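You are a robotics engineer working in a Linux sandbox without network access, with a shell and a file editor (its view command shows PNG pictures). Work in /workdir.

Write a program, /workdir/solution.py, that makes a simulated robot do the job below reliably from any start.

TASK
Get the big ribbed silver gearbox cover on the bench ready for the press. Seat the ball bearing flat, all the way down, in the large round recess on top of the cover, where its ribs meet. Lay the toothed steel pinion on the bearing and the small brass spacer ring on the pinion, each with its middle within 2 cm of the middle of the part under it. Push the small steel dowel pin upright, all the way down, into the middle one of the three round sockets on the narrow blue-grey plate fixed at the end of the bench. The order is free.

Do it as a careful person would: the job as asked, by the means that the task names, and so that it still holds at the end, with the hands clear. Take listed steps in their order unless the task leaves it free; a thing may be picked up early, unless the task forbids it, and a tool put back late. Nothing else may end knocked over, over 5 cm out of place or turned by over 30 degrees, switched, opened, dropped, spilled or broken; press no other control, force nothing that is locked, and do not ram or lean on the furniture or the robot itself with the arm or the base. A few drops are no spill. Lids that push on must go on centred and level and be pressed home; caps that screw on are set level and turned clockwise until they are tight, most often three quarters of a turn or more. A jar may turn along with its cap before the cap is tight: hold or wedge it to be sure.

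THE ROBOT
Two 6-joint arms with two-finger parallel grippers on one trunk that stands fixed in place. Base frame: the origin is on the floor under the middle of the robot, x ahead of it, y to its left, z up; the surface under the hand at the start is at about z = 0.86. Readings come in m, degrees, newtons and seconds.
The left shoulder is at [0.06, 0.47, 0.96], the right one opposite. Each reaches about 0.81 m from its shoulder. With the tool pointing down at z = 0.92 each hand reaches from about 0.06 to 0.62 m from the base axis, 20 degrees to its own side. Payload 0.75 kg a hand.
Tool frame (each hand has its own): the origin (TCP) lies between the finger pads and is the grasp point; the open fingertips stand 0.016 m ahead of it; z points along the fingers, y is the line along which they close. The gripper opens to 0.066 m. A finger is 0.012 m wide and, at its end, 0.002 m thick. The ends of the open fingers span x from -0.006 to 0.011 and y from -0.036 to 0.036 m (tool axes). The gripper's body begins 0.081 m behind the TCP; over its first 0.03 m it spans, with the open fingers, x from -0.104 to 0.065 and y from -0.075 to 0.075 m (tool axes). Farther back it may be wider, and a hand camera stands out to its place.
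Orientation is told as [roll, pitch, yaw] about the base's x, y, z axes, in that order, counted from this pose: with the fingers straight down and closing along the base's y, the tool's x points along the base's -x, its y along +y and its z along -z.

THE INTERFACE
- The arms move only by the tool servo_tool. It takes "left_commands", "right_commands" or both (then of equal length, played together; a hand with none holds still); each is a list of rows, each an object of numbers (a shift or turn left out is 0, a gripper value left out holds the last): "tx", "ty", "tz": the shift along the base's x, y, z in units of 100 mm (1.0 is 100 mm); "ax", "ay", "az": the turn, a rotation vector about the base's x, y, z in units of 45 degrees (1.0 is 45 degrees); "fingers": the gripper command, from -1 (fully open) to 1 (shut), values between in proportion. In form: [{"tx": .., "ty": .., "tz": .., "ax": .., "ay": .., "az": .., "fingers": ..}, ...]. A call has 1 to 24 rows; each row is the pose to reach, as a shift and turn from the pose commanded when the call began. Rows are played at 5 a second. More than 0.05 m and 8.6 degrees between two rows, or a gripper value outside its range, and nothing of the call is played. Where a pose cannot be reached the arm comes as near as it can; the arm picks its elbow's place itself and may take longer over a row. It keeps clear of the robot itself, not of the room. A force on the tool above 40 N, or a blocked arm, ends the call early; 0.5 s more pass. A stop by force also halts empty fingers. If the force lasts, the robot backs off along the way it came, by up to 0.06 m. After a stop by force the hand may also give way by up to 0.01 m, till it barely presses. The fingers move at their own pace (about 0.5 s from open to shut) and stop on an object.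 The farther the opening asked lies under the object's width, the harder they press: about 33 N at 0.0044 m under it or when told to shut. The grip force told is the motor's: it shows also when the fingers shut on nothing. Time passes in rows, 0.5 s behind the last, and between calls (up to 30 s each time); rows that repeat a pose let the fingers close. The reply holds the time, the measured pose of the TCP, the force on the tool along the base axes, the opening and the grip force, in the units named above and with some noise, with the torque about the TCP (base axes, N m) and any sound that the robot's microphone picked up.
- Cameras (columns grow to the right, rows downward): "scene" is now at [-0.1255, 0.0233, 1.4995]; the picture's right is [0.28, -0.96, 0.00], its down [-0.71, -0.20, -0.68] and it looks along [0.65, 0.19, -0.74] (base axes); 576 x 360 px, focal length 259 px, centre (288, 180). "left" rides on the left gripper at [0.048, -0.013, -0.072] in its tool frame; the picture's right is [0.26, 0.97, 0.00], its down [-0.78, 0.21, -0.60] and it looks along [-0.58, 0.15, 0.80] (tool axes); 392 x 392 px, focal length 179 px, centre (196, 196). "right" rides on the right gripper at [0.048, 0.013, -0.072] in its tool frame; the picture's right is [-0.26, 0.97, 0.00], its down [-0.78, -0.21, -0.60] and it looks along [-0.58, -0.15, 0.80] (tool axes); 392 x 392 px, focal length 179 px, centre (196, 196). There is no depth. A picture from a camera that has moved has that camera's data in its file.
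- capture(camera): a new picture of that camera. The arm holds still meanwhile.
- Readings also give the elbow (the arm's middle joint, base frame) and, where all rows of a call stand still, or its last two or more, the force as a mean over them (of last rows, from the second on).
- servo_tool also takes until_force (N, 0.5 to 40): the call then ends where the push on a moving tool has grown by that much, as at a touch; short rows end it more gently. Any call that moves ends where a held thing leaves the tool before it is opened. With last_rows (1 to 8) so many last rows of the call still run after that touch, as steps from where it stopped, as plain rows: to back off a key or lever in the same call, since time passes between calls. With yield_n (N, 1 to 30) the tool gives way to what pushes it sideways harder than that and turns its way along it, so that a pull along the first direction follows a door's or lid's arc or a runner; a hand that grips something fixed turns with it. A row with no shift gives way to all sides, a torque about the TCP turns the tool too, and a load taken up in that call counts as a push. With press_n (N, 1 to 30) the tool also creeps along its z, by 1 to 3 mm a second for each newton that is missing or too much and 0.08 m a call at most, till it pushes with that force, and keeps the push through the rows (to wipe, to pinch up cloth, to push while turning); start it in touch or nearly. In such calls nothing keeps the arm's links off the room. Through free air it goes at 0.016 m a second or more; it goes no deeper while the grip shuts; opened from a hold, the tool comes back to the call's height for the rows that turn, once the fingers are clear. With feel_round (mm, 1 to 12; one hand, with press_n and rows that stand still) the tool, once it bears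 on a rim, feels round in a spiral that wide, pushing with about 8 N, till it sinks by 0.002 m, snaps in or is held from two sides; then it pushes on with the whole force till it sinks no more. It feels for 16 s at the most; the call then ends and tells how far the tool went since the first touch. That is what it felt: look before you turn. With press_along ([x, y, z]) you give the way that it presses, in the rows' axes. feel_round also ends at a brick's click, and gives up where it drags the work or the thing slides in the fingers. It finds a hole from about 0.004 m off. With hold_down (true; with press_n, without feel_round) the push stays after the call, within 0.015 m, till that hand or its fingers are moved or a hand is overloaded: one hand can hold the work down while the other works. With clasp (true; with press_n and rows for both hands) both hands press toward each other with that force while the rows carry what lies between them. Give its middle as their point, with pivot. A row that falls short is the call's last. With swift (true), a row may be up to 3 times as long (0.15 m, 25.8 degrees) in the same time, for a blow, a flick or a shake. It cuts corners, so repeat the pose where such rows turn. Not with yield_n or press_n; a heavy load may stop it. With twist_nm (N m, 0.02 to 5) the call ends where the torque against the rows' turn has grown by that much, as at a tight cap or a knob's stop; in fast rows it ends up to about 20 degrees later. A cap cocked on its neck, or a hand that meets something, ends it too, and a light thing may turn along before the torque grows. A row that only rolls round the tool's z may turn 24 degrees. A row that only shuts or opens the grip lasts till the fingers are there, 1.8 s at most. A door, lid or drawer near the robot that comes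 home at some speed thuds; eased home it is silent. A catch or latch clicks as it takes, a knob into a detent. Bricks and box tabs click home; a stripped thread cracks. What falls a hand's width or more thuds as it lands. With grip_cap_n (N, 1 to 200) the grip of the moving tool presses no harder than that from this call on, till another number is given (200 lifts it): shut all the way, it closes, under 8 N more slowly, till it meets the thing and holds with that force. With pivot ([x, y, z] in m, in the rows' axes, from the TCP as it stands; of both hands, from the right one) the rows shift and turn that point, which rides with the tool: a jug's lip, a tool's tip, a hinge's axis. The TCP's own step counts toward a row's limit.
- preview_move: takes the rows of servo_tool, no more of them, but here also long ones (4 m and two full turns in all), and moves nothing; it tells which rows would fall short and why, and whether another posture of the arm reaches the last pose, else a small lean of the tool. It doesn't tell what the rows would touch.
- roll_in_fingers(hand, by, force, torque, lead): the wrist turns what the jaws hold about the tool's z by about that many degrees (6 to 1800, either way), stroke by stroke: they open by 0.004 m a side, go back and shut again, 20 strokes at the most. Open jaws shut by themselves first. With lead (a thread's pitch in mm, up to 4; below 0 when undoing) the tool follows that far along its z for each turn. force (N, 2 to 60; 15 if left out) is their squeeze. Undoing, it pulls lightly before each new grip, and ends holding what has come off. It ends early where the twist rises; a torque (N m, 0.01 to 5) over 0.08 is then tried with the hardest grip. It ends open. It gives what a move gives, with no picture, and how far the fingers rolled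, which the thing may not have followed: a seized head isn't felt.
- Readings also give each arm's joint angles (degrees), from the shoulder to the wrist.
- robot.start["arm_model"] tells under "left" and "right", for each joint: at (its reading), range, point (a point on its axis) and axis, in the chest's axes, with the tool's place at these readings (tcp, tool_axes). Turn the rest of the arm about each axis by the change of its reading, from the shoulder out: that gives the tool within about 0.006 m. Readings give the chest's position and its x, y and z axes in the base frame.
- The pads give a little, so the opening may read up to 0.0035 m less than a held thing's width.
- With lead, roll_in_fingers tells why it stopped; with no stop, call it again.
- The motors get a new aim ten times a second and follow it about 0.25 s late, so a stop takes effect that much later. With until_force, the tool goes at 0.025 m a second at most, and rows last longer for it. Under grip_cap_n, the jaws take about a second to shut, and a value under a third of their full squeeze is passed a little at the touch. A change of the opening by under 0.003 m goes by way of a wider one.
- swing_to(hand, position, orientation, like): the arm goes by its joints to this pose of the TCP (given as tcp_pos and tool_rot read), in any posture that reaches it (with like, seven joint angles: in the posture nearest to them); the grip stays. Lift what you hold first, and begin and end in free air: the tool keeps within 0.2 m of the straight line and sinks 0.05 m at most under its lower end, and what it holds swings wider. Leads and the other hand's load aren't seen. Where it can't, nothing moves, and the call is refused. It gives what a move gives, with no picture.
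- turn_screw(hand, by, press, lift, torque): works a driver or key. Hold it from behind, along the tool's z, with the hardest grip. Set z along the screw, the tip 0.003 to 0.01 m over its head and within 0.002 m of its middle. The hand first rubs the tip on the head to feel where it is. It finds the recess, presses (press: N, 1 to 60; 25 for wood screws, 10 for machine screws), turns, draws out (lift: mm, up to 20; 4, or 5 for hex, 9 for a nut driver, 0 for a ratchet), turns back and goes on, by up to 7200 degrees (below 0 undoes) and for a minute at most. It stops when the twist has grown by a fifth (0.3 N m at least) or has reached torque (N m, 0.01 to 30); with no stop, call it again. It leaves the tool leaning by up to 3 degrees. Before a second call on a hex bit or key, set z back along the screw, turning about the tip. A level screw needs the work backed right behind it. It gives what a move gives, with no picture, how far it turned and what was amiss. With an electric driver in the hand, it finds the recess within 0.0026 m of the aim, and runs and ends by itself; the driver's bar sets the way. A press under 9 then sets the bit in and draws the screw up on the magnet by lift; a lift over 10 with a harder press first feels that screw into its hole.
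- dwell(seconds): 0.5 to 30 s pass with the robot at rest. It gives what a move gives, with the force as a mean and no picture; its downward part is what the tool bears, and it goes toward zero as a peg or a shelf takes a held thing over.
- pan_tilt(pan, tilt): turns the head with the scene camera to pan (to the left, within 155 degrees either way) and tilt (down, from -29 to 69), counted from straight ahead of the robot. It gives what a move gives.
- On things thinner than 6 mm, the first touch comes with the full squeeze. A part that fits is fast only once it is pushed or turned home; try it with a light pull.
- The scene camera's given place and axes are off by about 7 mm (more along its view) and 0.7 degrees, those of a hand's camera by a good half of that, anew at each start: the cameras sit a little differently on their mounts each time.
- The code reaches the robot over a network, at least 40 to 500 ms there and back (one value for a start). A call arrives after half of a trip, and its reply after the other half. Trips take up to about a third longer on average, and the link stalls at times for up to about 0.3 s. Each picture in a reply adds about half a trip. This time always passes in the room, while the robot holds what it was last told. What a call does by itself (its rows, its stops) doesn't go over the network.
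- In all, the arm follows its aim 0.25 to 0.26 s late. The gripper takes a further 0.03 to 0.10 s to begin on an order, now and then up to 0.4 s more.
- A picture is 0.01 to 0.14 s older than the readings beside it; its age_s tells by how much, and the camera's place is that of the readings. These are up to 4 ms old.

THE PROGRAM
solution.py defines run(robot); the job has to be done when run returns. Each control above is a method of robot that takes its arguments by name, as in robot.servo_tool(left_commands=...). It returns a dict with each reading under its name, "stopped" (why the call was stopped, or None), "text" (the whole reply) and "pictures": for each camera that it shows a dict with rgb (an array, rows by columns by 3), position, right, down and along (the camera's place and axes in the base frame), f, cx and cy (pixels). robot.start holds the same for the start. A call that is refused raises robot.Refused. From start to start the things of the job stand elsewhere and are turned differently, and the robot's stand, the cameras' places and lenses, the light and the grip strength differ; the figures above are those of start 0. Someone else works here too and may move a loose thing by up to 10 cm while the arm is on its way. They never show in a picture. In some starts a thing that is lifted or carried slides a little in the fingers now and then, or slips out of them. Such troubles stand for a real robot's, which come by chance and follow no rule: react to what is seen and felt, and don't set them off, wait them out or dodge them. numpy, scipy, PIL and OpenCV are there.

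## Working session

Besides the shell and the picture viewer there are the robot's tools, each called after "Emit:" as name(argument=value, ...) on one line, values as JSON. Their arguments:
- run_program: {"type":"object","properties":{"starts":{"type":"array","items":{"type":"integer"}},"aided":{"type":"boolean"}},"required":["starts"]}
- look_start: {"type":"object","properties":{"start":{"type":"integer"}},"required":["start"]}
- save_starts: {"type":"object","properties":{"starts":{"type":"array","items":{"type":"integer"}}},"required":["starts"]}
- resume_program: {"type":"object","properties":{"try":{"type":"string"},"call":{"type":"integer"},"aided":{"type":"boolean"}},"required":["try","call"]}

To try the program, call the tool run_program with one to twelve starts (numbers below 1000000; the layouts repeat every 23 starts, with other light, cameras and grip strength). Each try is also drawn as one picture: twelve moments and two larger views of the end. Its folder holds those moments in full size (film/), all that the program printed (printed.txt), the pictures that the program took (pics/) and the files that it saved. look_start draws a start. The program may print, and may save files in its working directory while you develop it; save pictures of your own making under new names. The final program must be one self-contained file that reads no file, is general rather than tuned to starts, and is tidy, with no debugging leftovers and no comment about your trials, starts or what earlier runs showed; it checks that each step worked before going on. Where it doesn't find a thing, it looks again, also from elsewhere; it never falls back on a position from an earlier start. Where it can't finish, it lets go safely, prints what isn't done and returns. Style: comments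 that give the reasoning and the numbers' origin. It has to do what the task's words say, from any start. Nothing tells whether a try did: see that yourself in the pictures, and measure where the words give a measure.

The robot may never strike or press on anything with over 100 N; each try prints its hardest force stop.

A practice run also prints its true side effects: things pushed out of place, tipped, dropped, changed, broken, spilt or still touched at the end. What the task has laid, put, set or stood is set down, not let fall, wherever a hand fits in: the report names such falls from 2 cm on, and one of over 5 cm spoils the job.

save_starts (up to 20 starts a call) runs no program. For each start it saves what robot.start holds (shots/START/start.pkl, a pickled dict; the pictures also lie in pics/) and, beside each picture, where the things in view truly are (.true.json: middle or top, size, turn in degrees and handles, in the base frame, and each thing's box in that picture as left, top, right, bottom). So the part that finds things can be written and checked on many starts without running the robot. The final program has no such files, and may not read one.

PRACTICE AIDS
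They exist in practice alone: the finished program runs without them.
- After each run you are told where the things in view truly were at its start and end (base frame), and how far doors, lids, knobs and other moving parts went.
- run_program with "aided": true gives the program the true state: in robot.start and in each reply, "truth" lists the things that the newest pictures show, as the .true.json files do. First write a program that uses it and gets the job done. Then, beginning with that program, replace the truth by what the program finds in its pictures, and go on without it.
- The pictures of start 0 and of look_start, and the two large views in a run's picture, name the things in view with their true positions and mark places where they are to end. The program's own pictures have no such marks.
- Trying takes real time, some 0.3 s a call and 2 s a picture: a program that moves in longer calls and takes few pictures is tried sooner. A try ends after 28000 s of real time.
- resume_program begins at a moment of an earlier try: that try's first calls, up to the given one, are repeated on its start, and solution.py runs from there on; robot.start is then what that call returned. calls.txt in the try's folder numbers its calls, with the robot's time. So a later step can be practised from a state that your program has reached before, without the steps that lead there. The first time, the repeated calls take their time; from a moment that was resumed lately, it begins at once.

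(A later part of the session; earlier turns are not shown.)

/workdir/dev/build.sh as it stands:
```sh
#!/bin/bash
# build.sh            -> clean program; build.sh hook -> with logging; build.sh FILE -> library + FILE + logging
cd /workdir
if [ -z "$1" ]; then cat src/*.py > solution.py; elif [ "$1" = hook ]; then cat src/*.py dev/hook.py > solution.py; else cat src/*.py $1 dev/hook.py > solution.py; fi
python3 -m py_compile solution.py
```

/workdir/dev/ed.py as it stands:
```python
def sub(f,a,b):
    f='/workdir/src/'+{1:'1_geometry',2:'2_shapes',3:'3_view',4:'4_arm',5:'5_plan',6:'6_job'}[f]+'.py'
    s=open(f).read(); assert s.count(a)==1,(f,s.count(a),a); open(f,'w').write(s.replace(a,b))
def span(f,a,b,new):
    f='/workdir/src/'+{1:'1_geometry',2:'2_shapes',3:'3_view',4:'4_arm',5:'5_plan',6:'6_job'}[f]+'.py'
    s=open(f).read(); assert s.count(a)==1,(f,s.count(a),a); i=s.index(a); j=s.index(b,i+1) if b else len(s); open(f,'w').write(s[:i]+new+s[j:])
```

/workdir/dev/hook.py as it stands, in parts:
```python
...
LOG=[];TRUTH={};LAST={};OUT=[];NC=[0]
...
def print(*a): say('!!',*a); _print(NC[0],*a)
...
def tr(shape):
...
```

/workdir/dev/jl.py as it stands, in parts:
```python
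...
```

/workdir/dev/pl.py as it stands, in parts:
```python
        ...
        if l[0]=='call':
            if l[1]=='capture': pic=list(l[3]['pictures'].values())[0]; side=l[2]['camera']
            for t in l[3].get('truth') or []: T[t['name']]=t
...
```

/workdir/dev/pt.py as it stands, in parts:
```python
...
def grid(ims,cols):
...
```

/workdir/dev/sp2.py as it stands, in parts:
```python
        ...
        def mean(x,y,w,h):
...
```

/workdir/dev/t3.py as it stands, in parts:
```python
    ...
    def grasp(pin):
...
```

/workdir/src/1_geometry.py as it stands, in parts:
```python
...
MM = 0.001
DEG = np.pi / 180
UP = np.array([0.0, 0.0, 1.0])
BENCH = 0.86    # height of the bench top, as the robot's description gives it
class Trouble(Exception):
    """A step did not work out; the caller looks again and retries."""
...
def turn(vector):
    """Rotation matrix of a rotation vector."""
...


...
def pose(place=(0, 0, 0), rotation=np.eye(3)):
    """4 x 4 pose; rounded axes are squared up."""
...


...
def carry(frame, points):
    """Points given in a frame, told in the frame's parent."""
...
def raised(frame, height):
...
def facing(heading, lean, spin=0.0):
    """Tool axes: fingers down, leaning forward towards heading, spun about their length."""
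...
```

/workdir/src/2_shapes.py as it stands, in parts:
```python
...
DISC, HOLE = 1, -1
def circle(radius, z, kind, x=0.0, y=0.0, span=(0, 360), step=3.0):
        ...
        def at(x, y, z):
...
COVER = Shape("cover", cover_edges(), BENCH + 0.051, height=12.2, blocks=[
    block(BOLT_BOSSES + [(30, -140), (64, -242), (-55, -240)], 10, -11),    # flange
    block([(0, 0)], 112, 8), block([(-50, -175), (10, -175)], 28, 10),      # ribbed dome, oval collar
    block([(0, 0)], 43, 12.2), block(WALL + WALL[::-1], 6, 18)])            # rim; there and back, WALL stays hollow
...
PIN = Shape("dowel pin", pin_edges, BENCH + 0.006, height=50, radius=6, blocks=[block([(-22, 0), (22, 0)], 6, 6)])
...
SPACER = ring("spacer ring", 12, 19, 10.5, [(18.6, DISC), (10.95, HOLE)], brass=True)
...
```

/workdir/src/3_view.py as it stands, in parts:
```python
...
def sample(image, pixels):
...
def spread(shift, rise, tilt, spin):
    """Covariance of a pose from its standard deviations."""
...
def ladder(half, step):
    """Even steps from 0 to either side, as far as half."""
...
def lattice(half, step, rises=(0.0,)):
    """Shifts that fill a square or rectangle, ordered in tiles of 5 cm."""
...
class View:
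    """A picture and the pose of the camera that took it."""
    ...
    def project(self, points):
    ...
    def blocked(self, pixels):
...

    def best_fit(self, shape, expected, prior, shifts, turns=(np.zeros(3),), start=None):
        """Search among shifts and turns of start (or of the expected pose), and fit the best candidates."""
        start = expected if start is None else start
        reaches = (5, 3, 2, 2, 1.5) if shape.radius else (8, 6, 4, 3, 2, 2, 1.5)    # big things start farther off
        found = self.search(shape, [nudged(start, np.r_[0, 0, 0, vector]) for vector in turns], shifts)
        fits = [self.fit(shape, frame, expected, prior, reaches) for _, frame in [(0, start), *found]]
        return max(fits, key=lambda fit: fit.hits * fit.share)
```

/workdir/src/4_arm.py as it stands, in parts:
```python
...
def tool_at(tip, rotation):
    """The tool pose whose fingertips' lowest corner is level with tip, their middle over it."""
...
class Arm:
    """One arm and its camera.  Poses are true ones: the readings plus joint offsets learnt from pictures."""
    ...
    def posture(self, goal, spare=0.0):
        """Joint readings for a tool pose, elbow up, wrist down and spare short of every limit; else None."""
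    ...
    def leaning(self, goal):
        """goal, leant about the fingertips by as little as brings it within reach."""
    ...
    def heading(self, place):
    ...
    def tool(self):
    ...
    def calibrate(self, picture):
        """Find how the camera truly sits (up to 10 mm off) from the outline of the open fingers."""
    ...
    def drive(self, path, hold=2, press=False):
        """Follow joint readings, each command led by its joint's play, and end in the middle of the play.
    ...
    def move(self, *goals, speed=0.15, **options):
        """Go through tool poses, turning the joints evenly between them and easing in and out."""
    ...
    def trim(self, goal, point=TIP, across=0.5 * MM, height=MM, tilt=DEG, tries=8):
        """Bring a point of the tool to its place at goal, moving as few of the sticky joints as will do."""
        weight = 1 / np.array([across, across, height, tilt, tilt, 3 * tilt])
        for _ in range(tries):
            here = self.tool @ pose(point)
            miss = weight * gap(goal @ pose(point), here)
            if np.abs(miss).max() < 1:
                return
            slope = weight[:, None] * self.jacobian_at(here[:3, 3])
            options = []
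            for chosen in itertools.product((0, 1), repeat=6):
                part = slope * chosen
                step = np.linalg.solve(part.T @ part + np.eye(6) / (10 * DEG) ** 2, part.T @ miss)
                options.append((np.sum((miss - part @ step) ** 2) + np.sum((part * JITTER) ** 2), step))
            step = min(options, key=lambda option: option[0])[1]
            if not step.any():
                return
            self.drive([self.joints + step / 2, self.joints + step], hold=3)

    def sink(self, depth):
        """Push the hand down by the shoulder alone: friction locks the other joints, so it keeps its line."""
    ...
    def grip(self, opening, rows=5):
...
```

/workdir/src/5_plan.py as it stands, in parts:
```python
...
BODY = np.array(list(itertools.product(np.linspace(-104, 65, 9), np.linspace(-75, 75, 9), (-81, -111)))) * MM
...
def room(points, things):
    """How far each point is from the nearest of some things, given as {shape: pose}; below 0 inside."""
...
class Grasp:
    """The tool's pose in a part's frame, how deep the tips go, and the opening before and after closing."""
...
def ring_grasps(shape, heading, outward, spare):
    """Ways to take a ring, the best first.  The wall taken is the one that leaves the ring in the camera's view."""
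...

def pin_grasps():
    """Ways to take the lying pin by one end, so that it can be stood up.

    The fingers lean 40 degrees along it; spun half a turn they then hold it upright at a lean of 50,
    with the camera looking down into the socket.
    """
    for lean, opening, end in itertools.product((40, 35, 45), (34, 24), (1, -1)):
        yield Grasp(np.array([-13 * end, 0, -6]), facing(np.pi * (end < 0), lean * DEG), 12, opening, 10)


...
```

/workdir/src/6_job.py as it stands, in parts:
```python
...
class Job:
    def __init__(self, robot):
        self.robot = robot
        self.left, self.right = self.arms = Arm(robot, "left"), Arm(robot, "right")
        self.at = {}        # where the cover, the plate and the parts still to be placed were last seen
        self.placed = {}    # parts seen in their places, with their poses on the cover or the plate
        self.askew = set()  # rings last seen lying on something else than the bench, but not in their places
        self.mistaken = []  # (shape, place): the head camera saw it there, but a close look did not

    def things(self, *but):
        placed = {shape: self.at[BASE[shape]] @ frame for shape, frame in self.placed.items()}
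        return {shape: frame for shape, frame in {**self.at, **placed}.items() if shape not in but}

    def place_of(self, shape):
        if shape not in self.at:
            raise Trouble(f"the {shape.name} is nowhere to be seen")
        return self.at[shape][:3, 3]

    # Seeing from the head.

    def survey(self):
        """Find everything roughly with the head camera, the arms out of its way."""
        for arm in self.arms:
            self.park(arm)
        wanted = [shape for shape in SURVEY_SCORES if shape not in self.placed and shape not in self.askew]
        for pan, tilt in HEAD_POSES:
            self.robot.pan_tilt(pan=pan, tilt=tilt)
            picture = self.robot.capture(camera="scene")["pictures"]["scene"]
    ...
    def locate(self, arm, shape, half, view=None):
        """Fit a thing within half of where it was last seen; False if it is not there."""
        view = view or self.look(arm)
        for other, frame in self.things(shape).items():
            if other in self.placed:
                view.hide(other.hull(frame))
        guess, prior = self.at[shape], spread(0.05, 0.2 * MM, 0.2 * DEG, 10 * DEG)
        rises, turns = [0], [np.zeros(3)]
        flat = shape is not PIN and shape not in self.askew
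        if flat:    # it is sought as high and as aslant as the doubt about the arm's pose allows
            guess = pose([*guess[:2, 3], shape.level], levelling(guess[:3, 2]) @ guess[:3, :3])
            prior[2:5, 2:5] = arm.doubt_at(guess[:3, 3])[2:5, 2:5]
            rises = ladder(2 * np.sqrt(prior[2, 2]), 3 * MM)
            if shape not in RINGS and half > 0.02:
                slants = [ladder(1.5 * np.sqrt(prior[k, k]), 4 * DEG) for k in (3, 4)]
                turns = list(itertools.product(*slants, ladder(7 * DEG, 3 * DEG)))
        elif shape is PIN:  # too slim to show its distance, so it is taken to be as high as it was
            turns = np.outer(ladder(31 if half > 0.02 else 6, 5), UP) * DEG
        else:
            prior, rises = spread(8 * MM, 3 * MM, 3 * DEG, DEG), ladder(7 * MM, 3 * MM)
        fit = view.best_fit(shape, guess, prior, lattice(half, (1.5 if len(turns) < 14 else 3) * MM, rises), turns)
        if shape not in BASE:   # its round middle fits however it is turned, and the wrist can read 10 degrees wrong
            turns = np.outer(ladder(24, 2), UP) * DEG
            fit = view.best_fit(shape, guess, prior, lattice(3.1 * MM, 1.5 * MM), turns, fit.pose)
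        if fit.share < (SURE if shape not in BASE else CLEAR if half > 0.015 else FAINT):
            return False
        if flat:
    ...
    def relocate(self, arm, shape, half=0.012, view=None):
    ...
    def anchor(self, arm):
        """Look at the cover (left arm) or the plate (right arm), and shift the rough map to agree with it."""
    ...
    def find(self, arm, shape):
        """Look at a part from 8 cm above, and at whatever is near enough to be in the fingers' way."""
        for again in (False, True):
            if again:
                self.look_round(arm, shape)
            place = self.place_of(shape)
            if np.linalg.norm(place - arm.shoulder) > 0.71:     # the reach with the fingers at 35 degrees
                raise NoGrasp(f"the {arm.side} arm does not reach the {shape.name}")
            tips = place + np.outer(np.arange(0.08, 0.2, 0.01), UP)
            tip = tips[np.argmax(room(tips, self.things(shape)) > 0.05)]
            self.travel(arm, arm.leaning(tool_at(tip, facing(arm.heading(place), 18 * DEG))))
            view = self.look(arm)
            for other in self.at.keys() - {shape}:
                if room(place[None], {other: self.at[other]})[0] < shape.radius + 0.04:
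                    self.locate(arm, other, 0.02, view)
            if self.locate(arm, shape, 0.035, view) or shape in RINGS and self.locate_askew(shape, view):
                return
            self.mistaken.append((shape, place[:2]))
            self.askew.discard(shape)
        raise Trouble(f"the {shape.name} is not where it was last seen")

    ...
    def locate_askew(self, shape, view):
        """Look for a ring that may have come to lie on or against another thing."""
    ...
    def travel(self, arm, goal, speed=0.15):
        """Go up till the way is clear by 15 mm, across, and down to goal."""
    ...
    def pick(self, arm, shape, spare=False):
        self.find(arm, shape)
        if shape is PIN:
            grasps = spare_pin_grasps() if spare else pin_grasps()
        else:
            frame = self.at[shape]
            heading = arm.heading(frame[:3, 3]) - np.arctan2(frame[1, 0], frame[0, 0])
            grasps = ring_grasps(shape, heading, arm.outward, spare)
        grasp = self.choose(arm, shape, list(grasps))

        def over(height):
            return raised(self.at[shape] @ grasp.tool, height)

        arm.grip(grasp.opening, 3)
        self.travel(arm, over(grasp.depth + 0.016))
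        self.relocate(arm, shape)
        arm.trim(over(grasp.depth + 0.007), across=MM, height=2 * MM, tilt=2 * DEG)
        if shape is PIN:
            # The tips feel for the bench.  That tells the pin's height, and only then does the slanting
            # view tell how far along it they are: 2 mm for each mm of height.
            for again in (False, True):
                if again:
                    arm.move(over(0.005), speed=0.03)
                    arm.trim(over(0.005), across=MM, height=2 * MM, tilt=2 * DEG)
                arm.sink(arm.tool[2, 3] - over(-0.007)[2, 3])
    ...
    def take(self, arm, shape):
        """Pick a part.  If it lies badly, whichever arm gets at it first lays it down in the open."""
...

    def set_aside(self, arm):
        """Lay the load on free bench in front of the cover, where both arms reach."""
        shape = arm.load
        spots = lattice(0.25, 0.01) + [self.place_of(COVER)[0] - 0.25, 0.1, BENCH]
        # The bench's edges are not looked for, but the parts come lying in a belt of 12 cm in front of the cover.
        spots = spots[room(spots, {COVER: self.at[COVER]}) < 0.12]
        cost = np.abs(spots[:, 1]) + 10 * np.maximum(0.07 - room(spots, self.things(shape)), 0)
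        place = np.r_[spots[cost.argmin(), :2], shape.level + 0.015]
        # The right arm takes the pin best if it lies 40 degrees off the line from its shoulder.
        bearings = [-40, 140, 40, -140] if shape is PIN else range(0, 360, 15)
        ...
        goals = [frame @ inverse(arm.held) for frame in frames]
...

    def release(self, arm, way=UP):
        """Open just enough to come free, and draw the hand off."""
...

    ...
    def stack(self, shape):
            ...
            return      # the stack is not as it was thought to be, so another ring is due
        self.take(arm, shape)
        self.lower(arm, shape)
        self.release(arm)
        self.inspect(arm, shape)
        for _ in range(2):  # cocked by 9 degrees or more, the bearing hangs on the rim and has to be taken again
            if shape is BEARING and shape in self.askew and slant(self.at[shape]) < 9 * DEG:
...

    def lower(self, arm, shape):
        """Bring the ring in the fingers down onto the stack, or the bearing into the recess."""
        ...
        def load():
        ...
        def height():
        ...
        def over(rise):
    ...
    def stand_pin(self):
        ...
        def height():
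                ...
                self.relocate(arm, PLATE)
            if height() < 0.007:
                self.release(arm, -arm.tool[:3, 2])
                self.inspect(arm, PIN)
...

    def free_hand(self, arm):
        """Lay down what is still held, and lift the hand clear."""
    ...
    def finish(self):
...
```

```bash
cd /workdir; awk '/grasp pinion/{c++} c>=1' runs/037_start103/trace.txt | grep -v 'fit cover' | head -24 | cut -c1-150; grep -h 'grip w' runs/03[57]_start*/trace.txt | awk '{w=$4; z=$NF; gsub(/\]/,"",z); k=(w>30?"spacer":w>23?"pinion":w>15?"bearing":"pin"); if(z<890) printf "%s %s\n",k,z}' | sort | awk '{a[$1]=a[$1]" "$2} END{for(k in a) print k,a[k]}'; grep -h -B1 'grip w 3[0-9]' runs/03[57]_start*/trace.txt | grep trim | cut -c1-70
```

```text
 58 grasp pinion 0 room 66
 62    fit pinion 0.99/147 [340.7 381.3 858.7] 0.2 d [ 1.7 -0.4 -1.3  0.1  0.2 -0.1] T[0.333, 0.374, 0.871]/0
 64    trim 2 left [ 0.3  0.3  0.1 -0.3 -0.8  0. ]
 66    fit pinion 0.88/107 [342.2 381.  859.3] 0.1 d [ 0.4  0.2 -0.7  0.   0.1  0.1] T[0.333, 0.374, 0.871]/0
 68    trim 2 left [ 0.6 -0.2  0.6 -0.2 -0.2 -0.1]
 69    grip w 26.4 tip [335.  357.5 872.9]
 71    fit pinion 0.88/86 [344.  381.5 892.9] 0.6 d [ 1.5  0.8  0.3  0.2  0.5 -0. ] T[0.335, 0.375, 0.904]/0
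 73    fit pinion 0.93/91 [578.  231.3 930. ] 0.8 d [ 1.9  0.7  0.1  0.3  0.  -0. ] T[0.569, 0.22, 0.94]/1
 73      rel [-1.   0.8 17.4] [ 0.7 -0.7] w 26.4 F [21.7, -10.8, 5.2]
 78    trim 5 left [-0.5  0.1 -0.7 -0.1 -0.1 -0.4]
 79    fit pinion 0.91/89 [579.6 230.5 933. ] 0.2 d [ 1.9  0.6  0.2  0.1 -0.2  0. ] T[0.571, 0.219, 0.944]/1
 79      rel [ 0.4 -0.4 21.5] [-0.1  0. ] w 26.4 F [-9.7, 6.0, -10.7]
 80    sink 15.5 -> 4.1 [-5.7, 3.1, 6.2]
 81    fit pinion 0.92/90 [580.4 230.7 928.6] 0.2 d [ 2.   0.6  0.2  0.2 -0.2  0. ] T[0.571, 0.22, 0.94]/1
 81      rel [ 0.8 -0.2 17.6] [-0.2 -0.1] w 26.4 F [-5.7, 3.1, 6.2]
 86    fit pinion 0.98/176 [583.1 232.3 928.3] 0.5 d [ 3.4  1.3  0.2  0.5 -0.   0. ] T[0.574, 0.22, 0.94]/0
 86 PLACED pinion [ 4.   0.5 17. ] 0.4 T[0.574, 0.22, 0.94]/0
 88 anchor left [ 0.   0.5 -1.6 -2.7  1.8  2.6] sd [1.7 0.4 0.7 0.3 0.4 1.1]
 89    fit pinion 0.91/162 [579.7 231.  927.5] 0.1 d [ 4.9  0.2 -0.2  0.   0.1 -0. ] T[0.574, 0.22, 0.94]/0
 89 PLACED pinion [ 4.8  0.4 16.4] 0.2 T[0.574, 0.22, 0.94]/0
 91    fit spacer ring 0.95/87 [282.4  57.7 859.4] 0.0 d [16.  -7.7 -0.6  0.  -0.  -6.1] T[0.271, 0.057, 0.866]/0
 91 grasp spacer ring 0 room 80
 95    fit spacer ring 1.00/92 [284.8  55.8 859.4] 0.1 d [ 2.3 -1.7 -0.6  0.  -0.1  0. ] T[0.271, 0.057, 0.866]/0
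 97    trim 2 left [ 0.1 -0.6 -0.7 -0.   0.2 -0. ]
spacer     863.5 864.1 864.1 864.5 864.5 864.6 864.6 864.7 864.9 864.9 865.3 865.4 865.5 865.5 865.5 865.5 865.7 865.7 865.7 865.8 865.8 866.1 866.2 866.4 869.2
pinion   872.8 872.8 872.9 872.9 873.1 873.1 873.2 873.3 873.3 873.4 873.5 873.6 873.7 873.7 873.7 873.8 873.8 873.9 873.9 873.9 873.9 873.9 874.3 874.4 874.4 874.6
pin     861.3 862.6 862.6 862.8 862.9 863.4 864.1 864.7 865.2 865.4 865.4 865.5 865.5 865.6 865.8 866.1 866.5 866.5 866.7 867.1 867.1 867.3 867.6 871.4
bearing     868.1 868.5 868.5 868.5 868.6 868.7 868.8 868.8 868.9 869.1 869.2 869.3 869.4 869.4 869.4 869.6 869.7 869.7 869.8 869.8 869.8 870.4
 94    trim 1 left [ 0.6 -0.5 -0.6  0.5  0.1  0.5]
 87    trim 8 left [-0.7  0.2 -2.4  1.2  0.6  0.1]
 85    trim 1 left [ 0.1 -0.7 -0.8  0.8  0.6 -0.4]
107    trim 1 left [ 1.4 -0.3 -0.3  0.1  0.2 -1. ]
 76    trim 4 left [ 0.9 -0.8 -0.3  0.4 -0.1  0.6]
 77    trim 2 left [ 0.6 -0.7 -0.7 -0.2  0.1 -0.5]
 87    trim 1 left [ 0.2  0.5 -0.6  0.3 -0.   0.4]
 97    trim 1 left [-0.2 -0.5 -0.6  0.1 -0.2  0.9]
 98    trim 1 left [-1.1 -0.6  0.6  0.4  0.5 -1.5]
124    trim 1 left [ 0.2  0.2 -0.3  0.7  0.1  0.2]
110    trim 3 left [ 0.9 -0.3 -0.8 -0.4 -0.5 -0.1]
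 83    trim 2 left [ 0.  -1.2  0.2  0.1  0.  -0.1]
 86    trim 3 left [ 0.1 -0.2 -0.6  0.3  0.3 -0.4]
 85    trim 8 left [-0.1 -0.4 -1.6  0.7  0.8 -1.2]
107    trim 8 left [-0.7  0.7 -4.3 -0.1 -0.2  1.4]
 99    trim 1 left [-1.1  0.1 -0.5  1.   0.3  3.6]
 81    trim 8 left [ 0.5  0.2 -1.4  0.7  0.4  0.3]
 74    trim 0 left [ 0.7 -1.1 -0.3 -0.3 -0.1 -0.2]
114    trim 3 left [ 1.   0.8 -0.  -0.  -0.2  0.2]
 89    trim 3 left [-0.4  0.2 -0.8  0.9  0.7 -1.8]
113    trim 1 left [-0.2 -0.4 -0.6  1.1  0.5 -0.5]
 83    trim 1 left [ 1.3  0.7 -0.3  1.   0.2  2.4]
123    trim 1 left [ 0.5  0.4 -0.7  0.3  0.1 -0.2]
150    trim 1 left [-0.3 -0.1 -0.4  0.5  0.6 -0.1]
 91    trim 1 left [-0.6  1.1 -0.8  0.5  0.9 -0.1]
 78    trim 1 left [-0.  -0.4  0.8  0.4  0.2 -0.5]
 80    trim 5 left [ 0.2 -1.1 -0.9  0.2  0.5 -2.1]
 83    trim 8 left [-0.   0.1 -1.6  0.7 -0.   1. ]
```

```bash
cd /workdir/dev; cat > e.py <<'EOF'
from ed import *
sub(4,'''        weight = 1 / np.array([across, across, height, tilt, tilt, 3 * tilt])
''','''        weight = 1 / np.array([across, across, height, tilt, tilt, 3 * tilt])
        unfollowed = np.zeros(6)
''')
sub(4,'''            self.drive([self.joints + step / 2, self.joints + step], hold=3)
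''','''            aim = self.joints + step
            self.drive([aim - step / 2, aim], hold=3)
            unfollowed += aim - self.joints
            if self.stopped:
                raise Trouble(f"the {self.side} arm was stopped: {self.stopped}")
            if slope[2] @ unfollowed * height < -0.007:     # more than friction: the hand stands on something
                return self.drive([self.joints - unfollowed])
''')
sub(6,'''        elif shape is PIN:  # too slim to show its distance, so it is taken to be as high as it was
            turns = np.outer(ladder(31 if half > 0.02 else 6, 5), UP) * DEG
''','''        elif shape is PIN:  # too slim to show its distance well, so it is taken to be about as high as it was
            turns = np.outer(ladder(41 if half > 0.02 else 6, 5), UP) * DEG
''')
sub(6,"guess, prior = self.at[shape], spread(0.05, 0.2 * MM, 0.2 * DEG, 10 * DEG)","guess, prior = self.at[shape], spread(0.05, 2 * MM, 0.2 * DEG, 10 * DEG)")
sub(6,"            if height() < 0.007:\n","            if height() < rim / 2:    # it has stopped so far under the rim that this must be the floor\n")
sub(6,'''            tips = place + np.outer(np.arange(0.08, 0.2, 0.01), UP)
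''','''            # The shine on steel can hide an edge, so after each miss the look comes from another side.
            misses = sum(other is shape for other, _ in self.mistaken)
            aside = turn(misses * 135 * DEG * UP)[0] * 0.025 * (misses > 0)
            tips = place + aside + np.outer(np.arange(0.08, 0.2, 0.01), UP)
''')
EOF
python3 e.py; cd ..; dev/build.sh hook; cat dev/p2.py
```

```text
import random
_lower=Job.lower; DONE=set()
def lower(self,arm,shape):
    if shape in DONE: return _lower(self,arm,shape)
    DONE.add(shape)
    rnd=random.Random(int(self.robot.start['right_tcp_pos'][0]*1e5)+RINGS.index(shape))
    r={BEARING:rnd.choice([.003,.02,.07]),PINION:rnd.choice([.02,.035,.08]),SPACER:rnd.choice([.018,.03,.07])}[shape]; a=rnd.uniform(0,6.28)
    print('TEST drop',shape.name,r,round(a,1))
    nominal = facing(arm.heading(self.place_of(COVER)), 20 * DEG)
    level=max(PLACE[shape][2,3],.019)
    p=self.place_of(COVER)+[r*np.cos(a),r*np.sin(a),level]
    self.travel(arm, arm.leaning(holding(arm.held,p+.018*UP,nominal)), speed=0.12)
    arm.move(arm.leaning(holding(arm.held,p+.006*UP,nominal)),speed=.04)
    arm.grip(arm.opening+.014)
    raise Trouble('test slip')
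Job.lower=lower
_fh=Job.free_hand
def fh(self,arm):
    if arm.load and arm.opening>{BEARING:.028,PINION:.034,SPACER:.043,PIN:1}[arm.load]:
        arm.move(arm.leaning(raised(arm.tool,.04)),speed=.05)
    _fh(self,arm)
Job.free_hand=fh
Job.stand_pin=lambda self: self.placed.__setitem__(PIN,PLACE[PIN])
```

```bash
cd /workdir; cat > dev/sl.py <<'EOF'
from jl import *
import glob
N={'ball bearing':'B','steel pinion':'P','twelve millimetre brass spacer':'S','dowel pin':'D'}
for r in sorted(glob.glob('runs/0[23]*_start*/log.pkl')):
    if r[5:8] in('032','031','027','028'): continue
    try: LOG=[l for l in pickle.load(open(r,'rb')) if l[0]=='call']
    except Exception: continue
    for i,l in enumerate(LOG):
        if 'left the tool' in (l[3].get('stopped') or ''):
            side='left' if 'left_commands' in l[2] else 'right'
            j=max(k for k in range(i) if LOG[k][1]=='servo_tool' and LOG[k][2].get(side+'_commands',[{}])[0].get('fingers')==1)
            w=LOG[j][3][side+'_grip_width']; name='dowel pin' if w<.015 or w>.045 else 'ball bearing' if w<.023 else 'steel pinion' if w<.03 else 'twelve millimetre brass spacer'
            p0=np.array(LOG[j][3][side+'_tcp_pos']); p=np.array(l[3][side+'_tcp_pos'])
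            T=next((t for m in LOG[i+1:] if m[1]=='capture' for t in m[3].get('truth') or [] if t['name']==name),{})
            print(r[5:-8].ljust(13),N[name],'call +%d'%(i-j),l[3]['stopped'][11:17],'rows',len(l[2][side+'_commands']),'dt %.1f'%(l[3]['t']-LOG[j][3]['t']),np.round((p-p0)*1e3),'at',np.round(p*1e3),T.get('centre'),T.get('tilt'))
EOF
python3 dev/sl.py
```

```text
021_start7    B call +1 row 8  rows 8 dt 2.0 [ 1. -3. 38.] at [270. 117. 922.] [0.29, 0.128, 0.868] 0
022_start13   B call +3 row 8  rows 20 dt 5.1 [31. -0. 88.] at [314.  66. 976.] [0.279, 0.026, 0.868] 0
022_start7    B call +3 row 1  rows 3 dt 3.2 [ 1. -3. 37.] at [270. 118. 920.] [0.287, 0.129, 0.868] 0
024_start13   B call +1 row 8  rows 8 dt 2.4 [-2. -3. 37.] at [282.  62. 924.] [0.304, 0.075, 0.868] 0
024_start13   P call +3 row 1  rows 3 dt 3.7 [-0. -5. 39.] at [250. 214. 931.] [0.27, 0.213, 0.871] 0
025_start1    B call +3 row 13 rows 19 dt 6.7 [182. -20.  80.] at [483. 176. 966.] [0.387, 0.121, 0.868] 180
025_start1    B call +3 row 10 rows 18 dt 5.9 [86. 21. 85.] at [450. 121. 972.] [0.387, -0.036, 0.868] 0
025_start2    B call +3 row 8  rows 19 dt 4.7 [ 37. -16.  96.] at [372. 231. 977.] [0.345, 0.224, 0.868] 0
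025_start2    B call +3 row 10 rows 19 dt 5.0 [ 73. -20.  95.] at [404. 188. 977.] [0.334, 0.138, 0.868] 0
025_start2    D call +3 row 10 rows 24 dt 4.9 [15.  7. 84.] at [438. -69. 956.] [0.389, -0.146, 0.866] 90
025_start6    P call +1 row 8  rows 8 dt 2.4 [ 2. -1. 36.] at [344. 258. 923.] [0.353, 0.273, 0.871] 0
025_start6    S call +1 row 8  rows 8 dt 2.1 [ 2. -4. 38.] at [278.  23. 913.] [0.274, 0.017, 0.866] 0
033_start10   D call +1 row 8  rows 8 dt 2.4 [ 0.  1. 34.] at [499. -73. 912.] [0.525, -0.057, 0.866] 90
034_start13   B call +1 row 8  rows 8 dt 2.4 [-0. -4. 35.] at [284.  60. 923.] [0.305, 0.072, 0.868] 0
034_start17   D call +1 row 8  rows 8 dt 2.7 [ 1.  2. 39.] at [297.  -2. 917.] [0.338, -0.016, 0.866] 90
034_start21   D call +1 row 8  rows 8 dt 2.5 [ 1.  1. 34.] at [422. -55. 913.] [0.441, -0.065, 0.866] 90
034_start7    S call +3 row 15 rows 24 dt 6.2 [163. 103. 107.] at [410.  34. 985.] [0.333, 0.015, 0.866] 180
034_start7    D call +3 row 20 rows 24 dt 7.0 [ 46. -12.  59.] at [ 421. -116.  940.] [0.414, -0.181, 0.866] 90
035_start32   S call +1 row 8  rows 8 dt 2.6 [ 1. -3. 32.] at [359. -81. 909.] [0.357, -0.095, 0.866] 0
035_start37   B call +3 row 9  rows 20 dt 5.0 [ 67. -17.  85.] at [361. 176. 971.] [0.289, 0.139, 0.868] 0
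035_start37   S call +3 row 8  rows 23 dt 4.6 [35.  0. 75.] at [316.  68. 953.] [0.285, 0.065, 0.866] 0
037_start45   P call +3 row 8  rows 19 dt 4.8 [ 65. -37.  84.] at [342. 276. 974.] [0.289, 0.315, 0.871] 0
037_start46   S call +1 row 8  rows 8 dt 2.4 [ 1. -3. 34.] at [271. -63. 916.] [0.278, -0.051, 0.866] 0
037_start47   D call +4 row 8  rows 19 dt 10.6 [ 75. -26.  70.] at [493. -92. 944.] [0.494, -0.048, 0.866] 90
037_start48   P call +3 row 9  rows 24 dt 5.4 [ 69. -38.  78.] at [389. 317. 965.] [0.347, 0.313, 0.871] 0
037_start48   P call +1 row 8  rows 8 dt 2.4 [ 2. -1. 36.] at [340. 294. 924.] [0.346, 0.311, 0.871] 0
037_start48   S call +3 row 9  rows 21 dt 5.6 [54. 26. 89.] at [418.  64. 966.] [0.367, 0.054, 0.866] 0
```

```bash
cd /workdir; cat > dev/mk.py <<'EOF'
from pt import *
data=[]
for r in sorted(glob.glob('runs/03[2-9]_start*/log.pkl')):
    LOG=pickle.load(open(r,'rb')); T={}
    for l in LOG:
        if l[0]=='call':
            if l[1]=='capture': pic=list(l[3]['pictures'].values())[0]
            for t in l[3].get('truth') or []: T[t['name']]=t
        if l[0]=='fit' and l[1]=='spacer ring' and l[4]>0.6:
            t=T['twelve millimetre brass spacer']
            if t['centre'][2]<.87: data.append(dict(run=r[5:-8],call=l[9],pic=pic,cam=l[7],fit=l[7]@l[3],share=l[4],hid=l[6],tilt=t.get('tilt'),d=np.linalg.norm(l[3][:3,3])))
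pickle.dump(data,open('dev/mk.pkl','wb')); print(len(data))
ims=[]; last=None
for i,d in enumerate(data):
    if not(i+1<len(data) and data[i+1]['run']==d['run'] and data[i+1]['call']-d['call']<9 and i and data[i-1]['run']==d['run'] and d['call']-data[i-1]['call']<9): continue
    v=View(d['pic'],d['cam']); x,y=np.meshgrid(*[np.linspace(-21,21,120)*MM]*2)
    px=v.project(carry(d['fit'],np.dstack([x,-y,0*x+.012])))
    im=np.ascontiguousarray(sample(d['pic']['rgb'],px)[...,::-1]); cv2.putText(im,'%s %d'%(d['run'][1:3]+'/'+d['run'][9:],d['tilt']),(25,64),0,.4,(0,0,255),1); ims.append(im)
cv2.imwrite('v/a.png',grid(ims,11))
EOF
python3 dev/mk.py
```

```text
154
```

View /workdir/v/a.png

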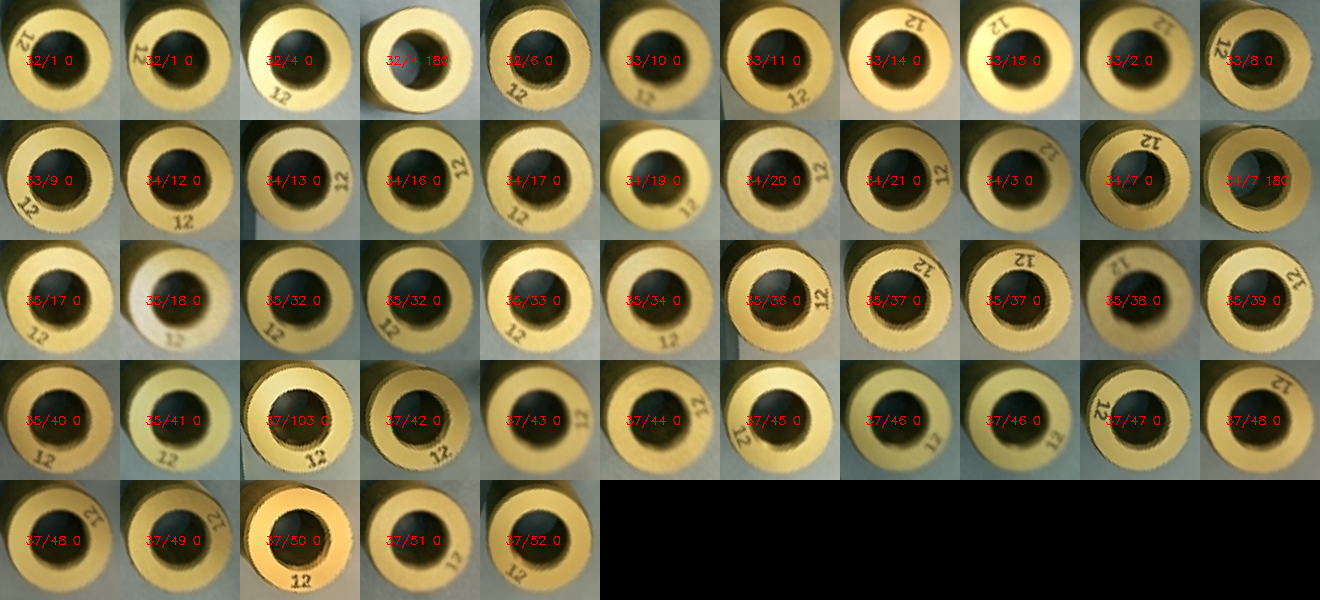

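```bash
cd /workdir; cat > dev/mk2.py <<'EOF'
from pt import *
data=pickle.load(open('dev/mk.pkl','rb'))
def stamp(view,frame,radii=(13.5,14.75,16),k=3,far=5):
    band=np.array([circle(r,12,DISC,step=2*np.pi*r/72.5)[:,:3] for r in radii])
    px=view.project(carry(frame,band)); g=sample(view.grey,px).mean(0)
    g=sum(np.roll(g,s) for s in range(-(k//2),k//2+1))/k
    if view.blocked(px.reshape(-1,2)).any(): return np.nan
    return (1-g/np.minimum(np.roll(g,far),np.roll(g,-far))).max()
rows=[]
for d in data:
    v=View(d['pic'],d['cam']); v.hidden=np.unpackbits(d['hid'])[:392*392].reshape(392,392)>0
    rows.append((d['d'],d['tilt'],stamp(v,d['fit']),stamp(v,d['fit'],k=5,far=6),stamp(v,d['fit'],(14,15.5),k=3,far=6)))
a=np.array(rows)
for lo,hi in((0,.105),(.105,.135),(.135,1)):
    m=(a[:,0]>lo)&(a[:,0]<=hi); print(lo,m.sum(),np.isnan(a[m,2]).sum()); print(np.nanpercentile(a[m&(a[:,1]<90)][:,2:],[0,3,10,50],axis=0).round(3)*100); print(a[m&(a[:,1]>90)][:,2:]*100)
LOG=pickle.load(open('runs/037_start42/log.pkl','rb'))
class Rb: start=LOG[0][3]
A=Arm(Rb,'left'); print(A.limits/DEG)
for p in[(.27,.0),(.32,0),(.32,.1),(.3,.2),(.27,-.1),(.36,-.1),(.3,.35)]:
    h=A.heading(np.r_[p,0]); out=[]
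    for lean,spin,sw,z in[(47,0,0,.002),(43,np.pi,0,.019),(43,np.pi,15,.019),(43,np.pi,-15,.019),(5,0,15,.03),(5,0,-15,.03)]:
        q=A.posture(tool_at([*p,BENCH+z],facing(h+sw*DEG,lean*DEG,spin)),3*DEG); out.append('-' if q is None else str(np.round(q[3:]/DEG)))
    print(p,*out)
for L in(40,43,45,47,50): print(L,[round(carry(tool_at([0,0,z],facing(0,L*DEG,s)),BODY)[:,2].min()/MM) for s,z in((0,.0015),(np.pi,.012))])
EOF
python3 dev/mk2.py
```

```text
0 26 0
[[ 6.3  7.3  6.4]
 [ 9.7  8.9  8.1]
 [11.4 10.8  8.9]
 [15.5 14.7 14.8]]
[[2.11 2.75 2.92]]
0.105 74 0
[[ 8.3  7.1  6.5]
 [ 9.6  9.5  8.4]
 [12.7 12.1 10.8]
 [17.8 18.4 16.3]]
[[1.19 0.79 1.1 ]
 [2.4  2.98 3.07]
 [1.53 1.9  1.85]]
0.135 54 1
[[11.   9.2  4.8]
 [11.2 10.5 10.2]
 [12.4 12.6 12. ]
 [15.7 15.6 14.8]]
[[0.65 1.16 1.17]
 [0.84 1.2  1.28]]
[[-175. -104.    2. -175. -105. -175.]
 [ 175.   70.  178.  175.  126.  175.]]
(0.27, 0.0) - - [ -58.   17. -107.] [ 58.  17. 107.] [-1. 71. 16.] [  1.  71. -16.]
(0.32, 0) - - [ -52.   18. -114.] [ 52.  18. 114.] [-1. 74. 16.] [  1.  74. -16.]
(0.32, 0.1) - - [-74.  16. -90.] [74. 16. 90.] [-1. 63. 16.] [  1.  63. -16.]
(0.3, 0.2) - - [-87.  17. -74.] [87. 17. 74.] [-2. 56. 16.] [  2.  56. -17.]
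(0.27, -0.1) - - [ -36.   23. -131.] [ 36.  23. 131.] - -
(0.36, -0.1) [-0. 14. -0.] - [ -30.   27. -139.] [ 30.  27. 138.] - -
(0.3, 0.35) - - [-76.  22. -80.] [76. 22. 80.] [-2. 53. 17.] [  2.  53. -17.]
40 [41, 21]
43 [36, 14]
45 [32, 9]
47 [28, 4]
50 [22, -3]
```

```bash
cd /workdir/dev; cp -r ../src src_before_flip; cat > e.py <<'EOF'
from ed import *
sub(3,'''    def best_fit(self''','''    def stamp(self, frame):
        """By what share the darkest spot round the spacer's upper face is darker than the face 25 degrees from it."""
        ways = np.array([turn(angle * DEG * UP)[0] for angle in range(0, 360, 5)])
        band = np.multiply.outer([13.5, 14.75, 16], ways) * MM + SPACER.height * UP
        grey = sample(self.grey, self.project(carry(frame, band))).mean(0)
        grey = grey + np.roll(grey, 1) + np.roll(grey, -1)
        return (1 - grey / np.minimum(np.roll(grey, 5), np.roll(grey, -5))).max()

    def best_fit(self''')
sub(5,'''def pin_grasps():''','''def turning_grasps(heading):
    """Ways to take the spacer with the wrist half turned: turned back to a lean of 52, it holds it on edge."""
    for swing in (20, -20, 35, -35, 0, 55, -55, 80, -80):
        ahead = turn((heading + swing * DEG) * UP)[:, 0]
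        yield Grasp(2.5 * UP + 5 * ahead, facing(heading + swing * DEG, 36 * DEG, np.pi), 9.5, 60, 35)


def pin_grasps():''')
sub(6,'''        self.mistaken = []  #''','''        self.stamped = []   # for each close look at the spacer, whether it showed the size stamped on its top
        self.mistaken = []  #''')
sub(6,'''    # Seeing from the head.
''','''    def face_down(self):
        """Whether a fall has turned the spacer over.  If it will not be turned back, it is used as it lies."""
        return any(self.stamped) and not self.stamped[-1] and self.stamped.count(False) < 5

    # Seeing from the head.
''')
sub(6,'''self.locate_askew(shape, view):
                return
''','''self.locate_askew(shape, view):
                if shape is SPACER:     # the stamp is darker by 11 % or more, the blank face even within 2 %
                    self.stamped.append(view.stamp(self.at[shape]) > 0.05)
                return
''')
sub(6,'''        self.find(arm, shape)
        if shape is PIN:
''','''        self.find(arm, shape)
        turning = shape is SPACER and self.face_down() and not spare
        if shape is PIN:
''')
sub(6,'''            grasps = ring_grasps(shape, heading, arm.outward, spare)
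''','''            grasps = turning_grasps(heading) if turning else ring_grasps(shape, heading, arm.outward, spare)
''')
sub(6,'''        self.relocate(arm, shape)
        arm.trim(over(grasp.depth + 0.007)''','''        self.relocate(arm, shape, 0.025 if turning else 0.012)    # a turned wrist reads wrong in other ways
        arm.trim(over(grasp.depth + 0.007)''')
span(6,'''    def set_aside(self, arm):''','''        # The right arm takes the pin best''','''    def free_spot(self, shape):
        """A place for a part on free bench in front of the cover, where both arms reach."""
        spots = lattice(0.25, 0.01) + [self.place_of(COVER)[0] - 0.25, 0.1, BENCH]
        # The bench's edges are not looked for, but the parts come lying in a belt of 12 cm in front of the cover.
        spots = spots[room(spots, {COVER: self.at[COVER]}) < 0.12]
        cost = np.abs(spots[:, 1]) + 10 * np.maximum(0.07 - room(spots, self.things(shape)), 0)
        return np.r_[spots[cost.argmin(), :2], shape.level]

    def set_aside(self, arm):
        """Lay the load on free bench."""
        shape = arm.load
        place = self.free_spot(shape) + 0.015 * UP
''')
sub(6,'''    def release(self, arm, way=UP):''','''    def turn_over(self, arm):
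        """Stand the spacer on its edge on free bench, and tip it on over towards the robot with the shut fingers."""
        spot = self.free_spot(SPACER)
        middle = carry(arm.held, SPACER.height / 2 * UP)
        for swing in (20, -20, 35, -35, 55, -55):
            heading = arm.heading(spot) + swing * DEG
            rotation = facing(heading, 52 * DEG)
            goal = pose(spot + (SPACER.radius + 0.012) * UP - rotation @ middle, rotation)
            if arm.posture(goal, 3 * DEG) is not None:
                break
        self.travel(arm, goal, speed=0.12)
        arm.sink(carry(arm.tool, middle)[2] - BENCH - SPACER.radius + 0.008)
        foot = np.r_[carry(arm.tool, middle)[:2], BENCH]
        self.release(arm, -arm.tool[:3, 2])
        arm.move(arm.leaning(raised(arm.tool, 0.04)), speed=0.06)
        arm.grip(0)

        def stroke(beyond, height):
            return arm.leaning(tool_at(foot + turn(heading * UP) @ [beyond, 0, height], facing(heading, 15 * DEG)))

        # On edge it is 38 mm high, and it falls once its top has gone 12 mm.
        self.at[SPACER] = pose(foot - 0.025 * turn(heading * UP)[:, 0])
        arm.move(stroke(0.03, 0.07))
        arm.trim(stroke(0.03, 0.05), across=2 * MM, height=2 * MM, tilt=3 * DEG)
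        arm.move(stroke(0.03, 0.025), stroke(-0.004, 0.025), speed=0.02)
        self.free_hand(arm)

    def release(self, arm, way=UP):''')
sub(6,'''        self.take(arm, shape)
        self.lower(arm, shape)
''','''        self.take(arm, shape)
        if shape is SPACER and self.face_down():
            return self.turn_over(arm)      # the next look at it tells whether that has worked
        self.lower(arm, shape)
''')
EOF
python3 e.py; cat > p3.py <<'EOF'

# test: the spacer is believed face down at the first look, so it is turned over, seen face down, and turned back
def _work(self):
    for arm in self.arms: arm.calibrate(self.robot.start["pictures"][arm.side])
    self.survey(); arm=self.left
    self.stamped=[True]; real=View.stamp; n=[0]
    def fake(v,f):
        s=real(v,f); print('stamp %.3f'%s,tr(SPACER)); return 0 if n[0]==0 else s
    View.stamp=fake
    for k in range(6):
        try:
            self.anchor(arm)
            self.take(arm,SPACER)
            if not self.face_down():
                self.set_aside(arm); break
            self.turn_over(arm); n[0]+=1
        except Trouble as t:
            print(t); self.free_hand(arm); self.survey()
    self.finish()
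Job.work=_work
EOF
cd ..; dev/build.sh dev/p3.py
```

```text
(no output)
```

Emit:
run_program(starts=[53,54,55,59], aided=true)

```text
start 53: the program ran to its end; ended at 249 s after 103 calls; force stops 0; side effects: none; picture: runs/038_start53/film.png
truly, at the start (base frame, m): ball bearing middle [0.291, 0.13, 0.868], turned -8.0 degrees; cover bearing seat top [0.52, 0.17, 0.911], turned -44.0 degrees; steel pinion middle [0.274, 0.264, 0.871], turned 34.0 degrees; twelve millimetre brass spacer middle [0.246, -0.074, 0.866], turned 150.0 degrees; dowel pin middle [0.395, -0.11, 0.866], turned -90.0 degrees; middle dowel socket top [0.58, -0.2, 0.868], turned -90.0 degrees; gearbox cover middle [0.525, 0.121, 0.895], turned -90.0 degrees; sponge middle [0.4, 0.5, 0.876]; upper bench drawer middle [0.389, 0.097, 0.713], slid to 0.0 (shut 0.0, open 0.38)
truly, at the end (base frame, m): ball bearing middle [0.291, 0.13, 0.868], turned -8.0 degrees; cover bearing seat top [0.52, 0.17, 0.911], turned -44.0 degrees; steel pinion middle [0.274, 0.264, 0.871], turned 34.0 degrees; twelve millimetre brass spacer middle [0.274, 0.0, 0.866], turned 133.0 degrees; dowel pin middle [0.395, -0.11, 0.866], turned -90.0 degrees; middle dowel socket top [0.58, -0.2, 0.868], turned -90.0 degrees; sponge middle [0.4, 0.5, 0.876]; gauge plunger middle [0.7, 0.53, 1.006], slid to -0.0 (shut 0.0, open 0.035)
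truly, parts that move: upper bench drawer slides from 0 (shut) to 380 (open) mm: 0 at the start, 0 to 0 on the way, 0 at the end; gauge plunger slides from 0 (shut) to 35 (open) mm: -0 at the start, -0 to -0 on the way, -0 at the end; lower bench drawer slides from 0 (shut) to 380 (open) mm: 0 at the start, 0 to 0 on the way, 0 at the end
8 stamp 0.127 T[0.246, -0.074, 0.866]/0
42 stamp 0.006 T[0.255, 0.014, 0.866]/180
80 stamp 0.145 T[0.258, 0.016, 0.866]/0
103 not done: ball bearing, pinion, spacer ring, dowel pin
calls 103 t 249 cpu 21

start 54: the program ran to its end; ended at 358 s after 147 calls; force stops 0; side effects: spacer tipped; picture: runs/038_start54/film.png
truly, at the start (base frame, m): ball bearing middle [0.299, 0.178, 0.868], turned 143.0 degrees; cover bearing seat top [0.57, 0.22, 0.911], turned -44.0 degrees; steel pinion middle [0.347, 0.41, 0.871], turned 114.0 degrees; twelve millimetre brass spacer middle [0.375, 0.004, 0.866], turned -122.0 degrees; dowel pin middle [0.445, -0.06, 0.866], turned -90.0 degrees; middle dowel socket top [0.63, -0.15, 0.868], turned -90.0 degrees; gearbox cover middle [0.575, 0.171, 0.895], turned -90.0 degrees; upper bench drawer middle [0.439, 0.147, 0.713], slid to 0.0 (shut 0.0, open 0.38)
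truly, at the end (base frame, m): ball bearing middle [0.299, 0.178, 0.868], turned 143.0 degrees; cover bearing seat top [0.57, 0.22, 0.911], turned -44.0 degrees; steel pinion middle [0.347, 0.41, 0.871], turned 114.0 degrees; twelve millimetre brass spacer middle [0.313, 0.018, 0.878], turned -131.0 degrees; dowel pin middle [0.445, -0.06, 0.866], turned -90.0 degrees; middle dowel socket top [0.63, -0.15, 0.868], turned -90.0 degrees; sponge middle [0.45, 0.55, 0.876]
truly, parts that move: upper bench drawer slides from 0 (shut) to 380 (open) mm: 0 at the start, 0 to 0 on the way, 0 at the end; gauge plunger slides from 0 (shut) to 35 (open) mm: -0 at the start, -0 to -0 on the way, -0 at the end; lower bench drawer slides from 0 (shut) to 380 (open) mm: 0 at the start, 0 to 0 on the way, 0 at the end
9 stamp 0.171 T[0.375, 0.004, 0.866]/0
40 stamp 0.004 T[0.296, 0.029, 0.866]/180
83 the spacer ring is not seen from the left hand
101 the spacer ring is not seen from the left hand
119 the spacer ring is not seen from the left hand
137 the spacer ring is not seen from the left hand
147 not done: ball bearing, pinion, spacer ring, dowel pin
calls 147 t 358 cpu 60

start 55: the program ran to its end; ended at 256 s after 109 calls; force stops 0; side effects: none; picture: runs/038_start55/film.png
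truly, at the start (base frame, m): ball bearing middle [0.281, 0.204, 0.868], turned -1.0 degrees; cover bearing seat top [0.57, 0.22, 0.911], turned -44.0 degrees; steel pinion middle [0.313, 0.389, 0.871], turned 14.0 degrees; twelve millimetre brass spacer middle [0.352, -0.087, 0.866], turned -42.0 degrees; dowel pin middle [0.445, -0.06, 0.866], turned -90.0 degrees; middle dowel socket top [0.63, -0.15, 0.868], turned -90.0 degrees; gearbox cover middle [0.575, 0.171, 0.895], turned -90.0 degrees; upper bench drawer middle [0.439, 0.147, 0.713], slid to 0.0 (shut 0.0, open 0.38)
truly, at the end (base frame, m): ball bearing middle [0.281, 0.204, 0.868], turned -1.0 degrees; cover bearing seat top [0.57, 0.22, 0.911], turned -44.0 degrees; steel pinion middle [0.313, 0.389, 0.871], turned 14.0 degrees; twelve millimetre brass spacer middle [0.32, 0.0, 0.866], turned -26.0 degrees; dowel pin middle [0.445, -0.06, 0.866], turned -90.0 degrees; middle dowel socket top [0.63, -0.15, 0.868], turned -90.0 degrees; sponge middle [0.45, 0.55, 0.876]
truly, parts that move: upper bench drawer slides from 0 (shut) to 380 (open) mm: 0 at the start, 0 to 0 on the way, 0 at the end; gauge plunger slides from 0 (shut) to 35 (open) mm: -0 at the start, -0 to -0 on the way, -0 at the end; lower bench drawer slides from 0 (shut) to 380 (open) mm: 0 at the start, 0 to 0 on the way, 0 at the end
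8 stamp 0.155 T[0.352, -0.087, 0.866]/0
45 stamp 0.010 T[0.289, 0.016, 0.866]/180
84 stamp 0.153 T[0.297, 0.013, 0.866]/0
109 not done: ball bearing, pinion, spacer ring, dowel pin
calls 109 t 256 cpu 20

start 59: the program ran to its end; ended at 263 s after 99 calls; force stops 0; side effects: none; picture: runs/038_start59/film.png
truly, at the start (base frame, m): ball bearing middle [0.306, 0.073, 0.868], turned 153.0 degrees; cover bearing seat top [0.52, 0.17, 0.911], turned -44.0 degrees; steel pinion middle [0.271, 0.233, 0.871], turned 123.0 degrees; twelve millimetre brass spacer middle [0.215, 0.087, 0.866], turned 90.0 degrees; dowel pin middle [0.395, -0.11, 0.866], turned -90.0 degrees; middle dowel socket top [0.58, -0.2, 0.868], turned -90.0 degrees; gearbox cover middle [0.525, 0.121, 0.895], turned -90.0 degrees; sponge middle [0.4, 0.5, 0.876]; upper bench drawer middle [0.389, 0.097, 0.713], slid to 0.0 (shut 0.0, open 0.38)
truly, at the end (base frame, m): ball bearing middle [0.306, 0.073, 0.868], turned 153.0 degrees; cover bearing seat top [0.52, 0.17, 0.911], turned -44.0 degrees; steel pinion middle [0.271, 0.233, 0.871], turned 123.0 degrees; twelve millimetre brass spacer middle [0.267, -0.027, 0.866], turned 128.0 degrees; dowel pin middle [0.395, -0.11, 0.866], turned -90.0 degrees; middle dowel socket top [0.58, -0.2, 0.868], turned -90.0 degrees; sponge middle [0.4, 0.5, 0.876]; gauge plunger middle [0.7, 0.53, 1.006], slid to -0.0 (shut 0.0, open 0.035)
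truly, parts that move: upper bench drawer slides from 0 (shut) to 380 (open) mm: 0 at the start, 0 to 0 on the way, 0 at the end; gauge plunger slides from 0 (shut) to 35 (open) mm: -0 at the start, -0 to -0 on the way, -0 at the end; lower bench drawer slides from 0 (shut) to 380 (open) mm: 0 at the start, 0 to 0 on the way, 0 at the end
8 stamp 0.144 T[0.215, 0.087, 0.866]/0
46 stamp 0.006 T[0.25, -0.002, 0.866]/180
79 stamp 0.165 T[0.253, 0.005, 0.866]/0
99 not done: ball bearing, pinion, spacer ring, dowel pin
calls 99 t 263 cpu 21
```

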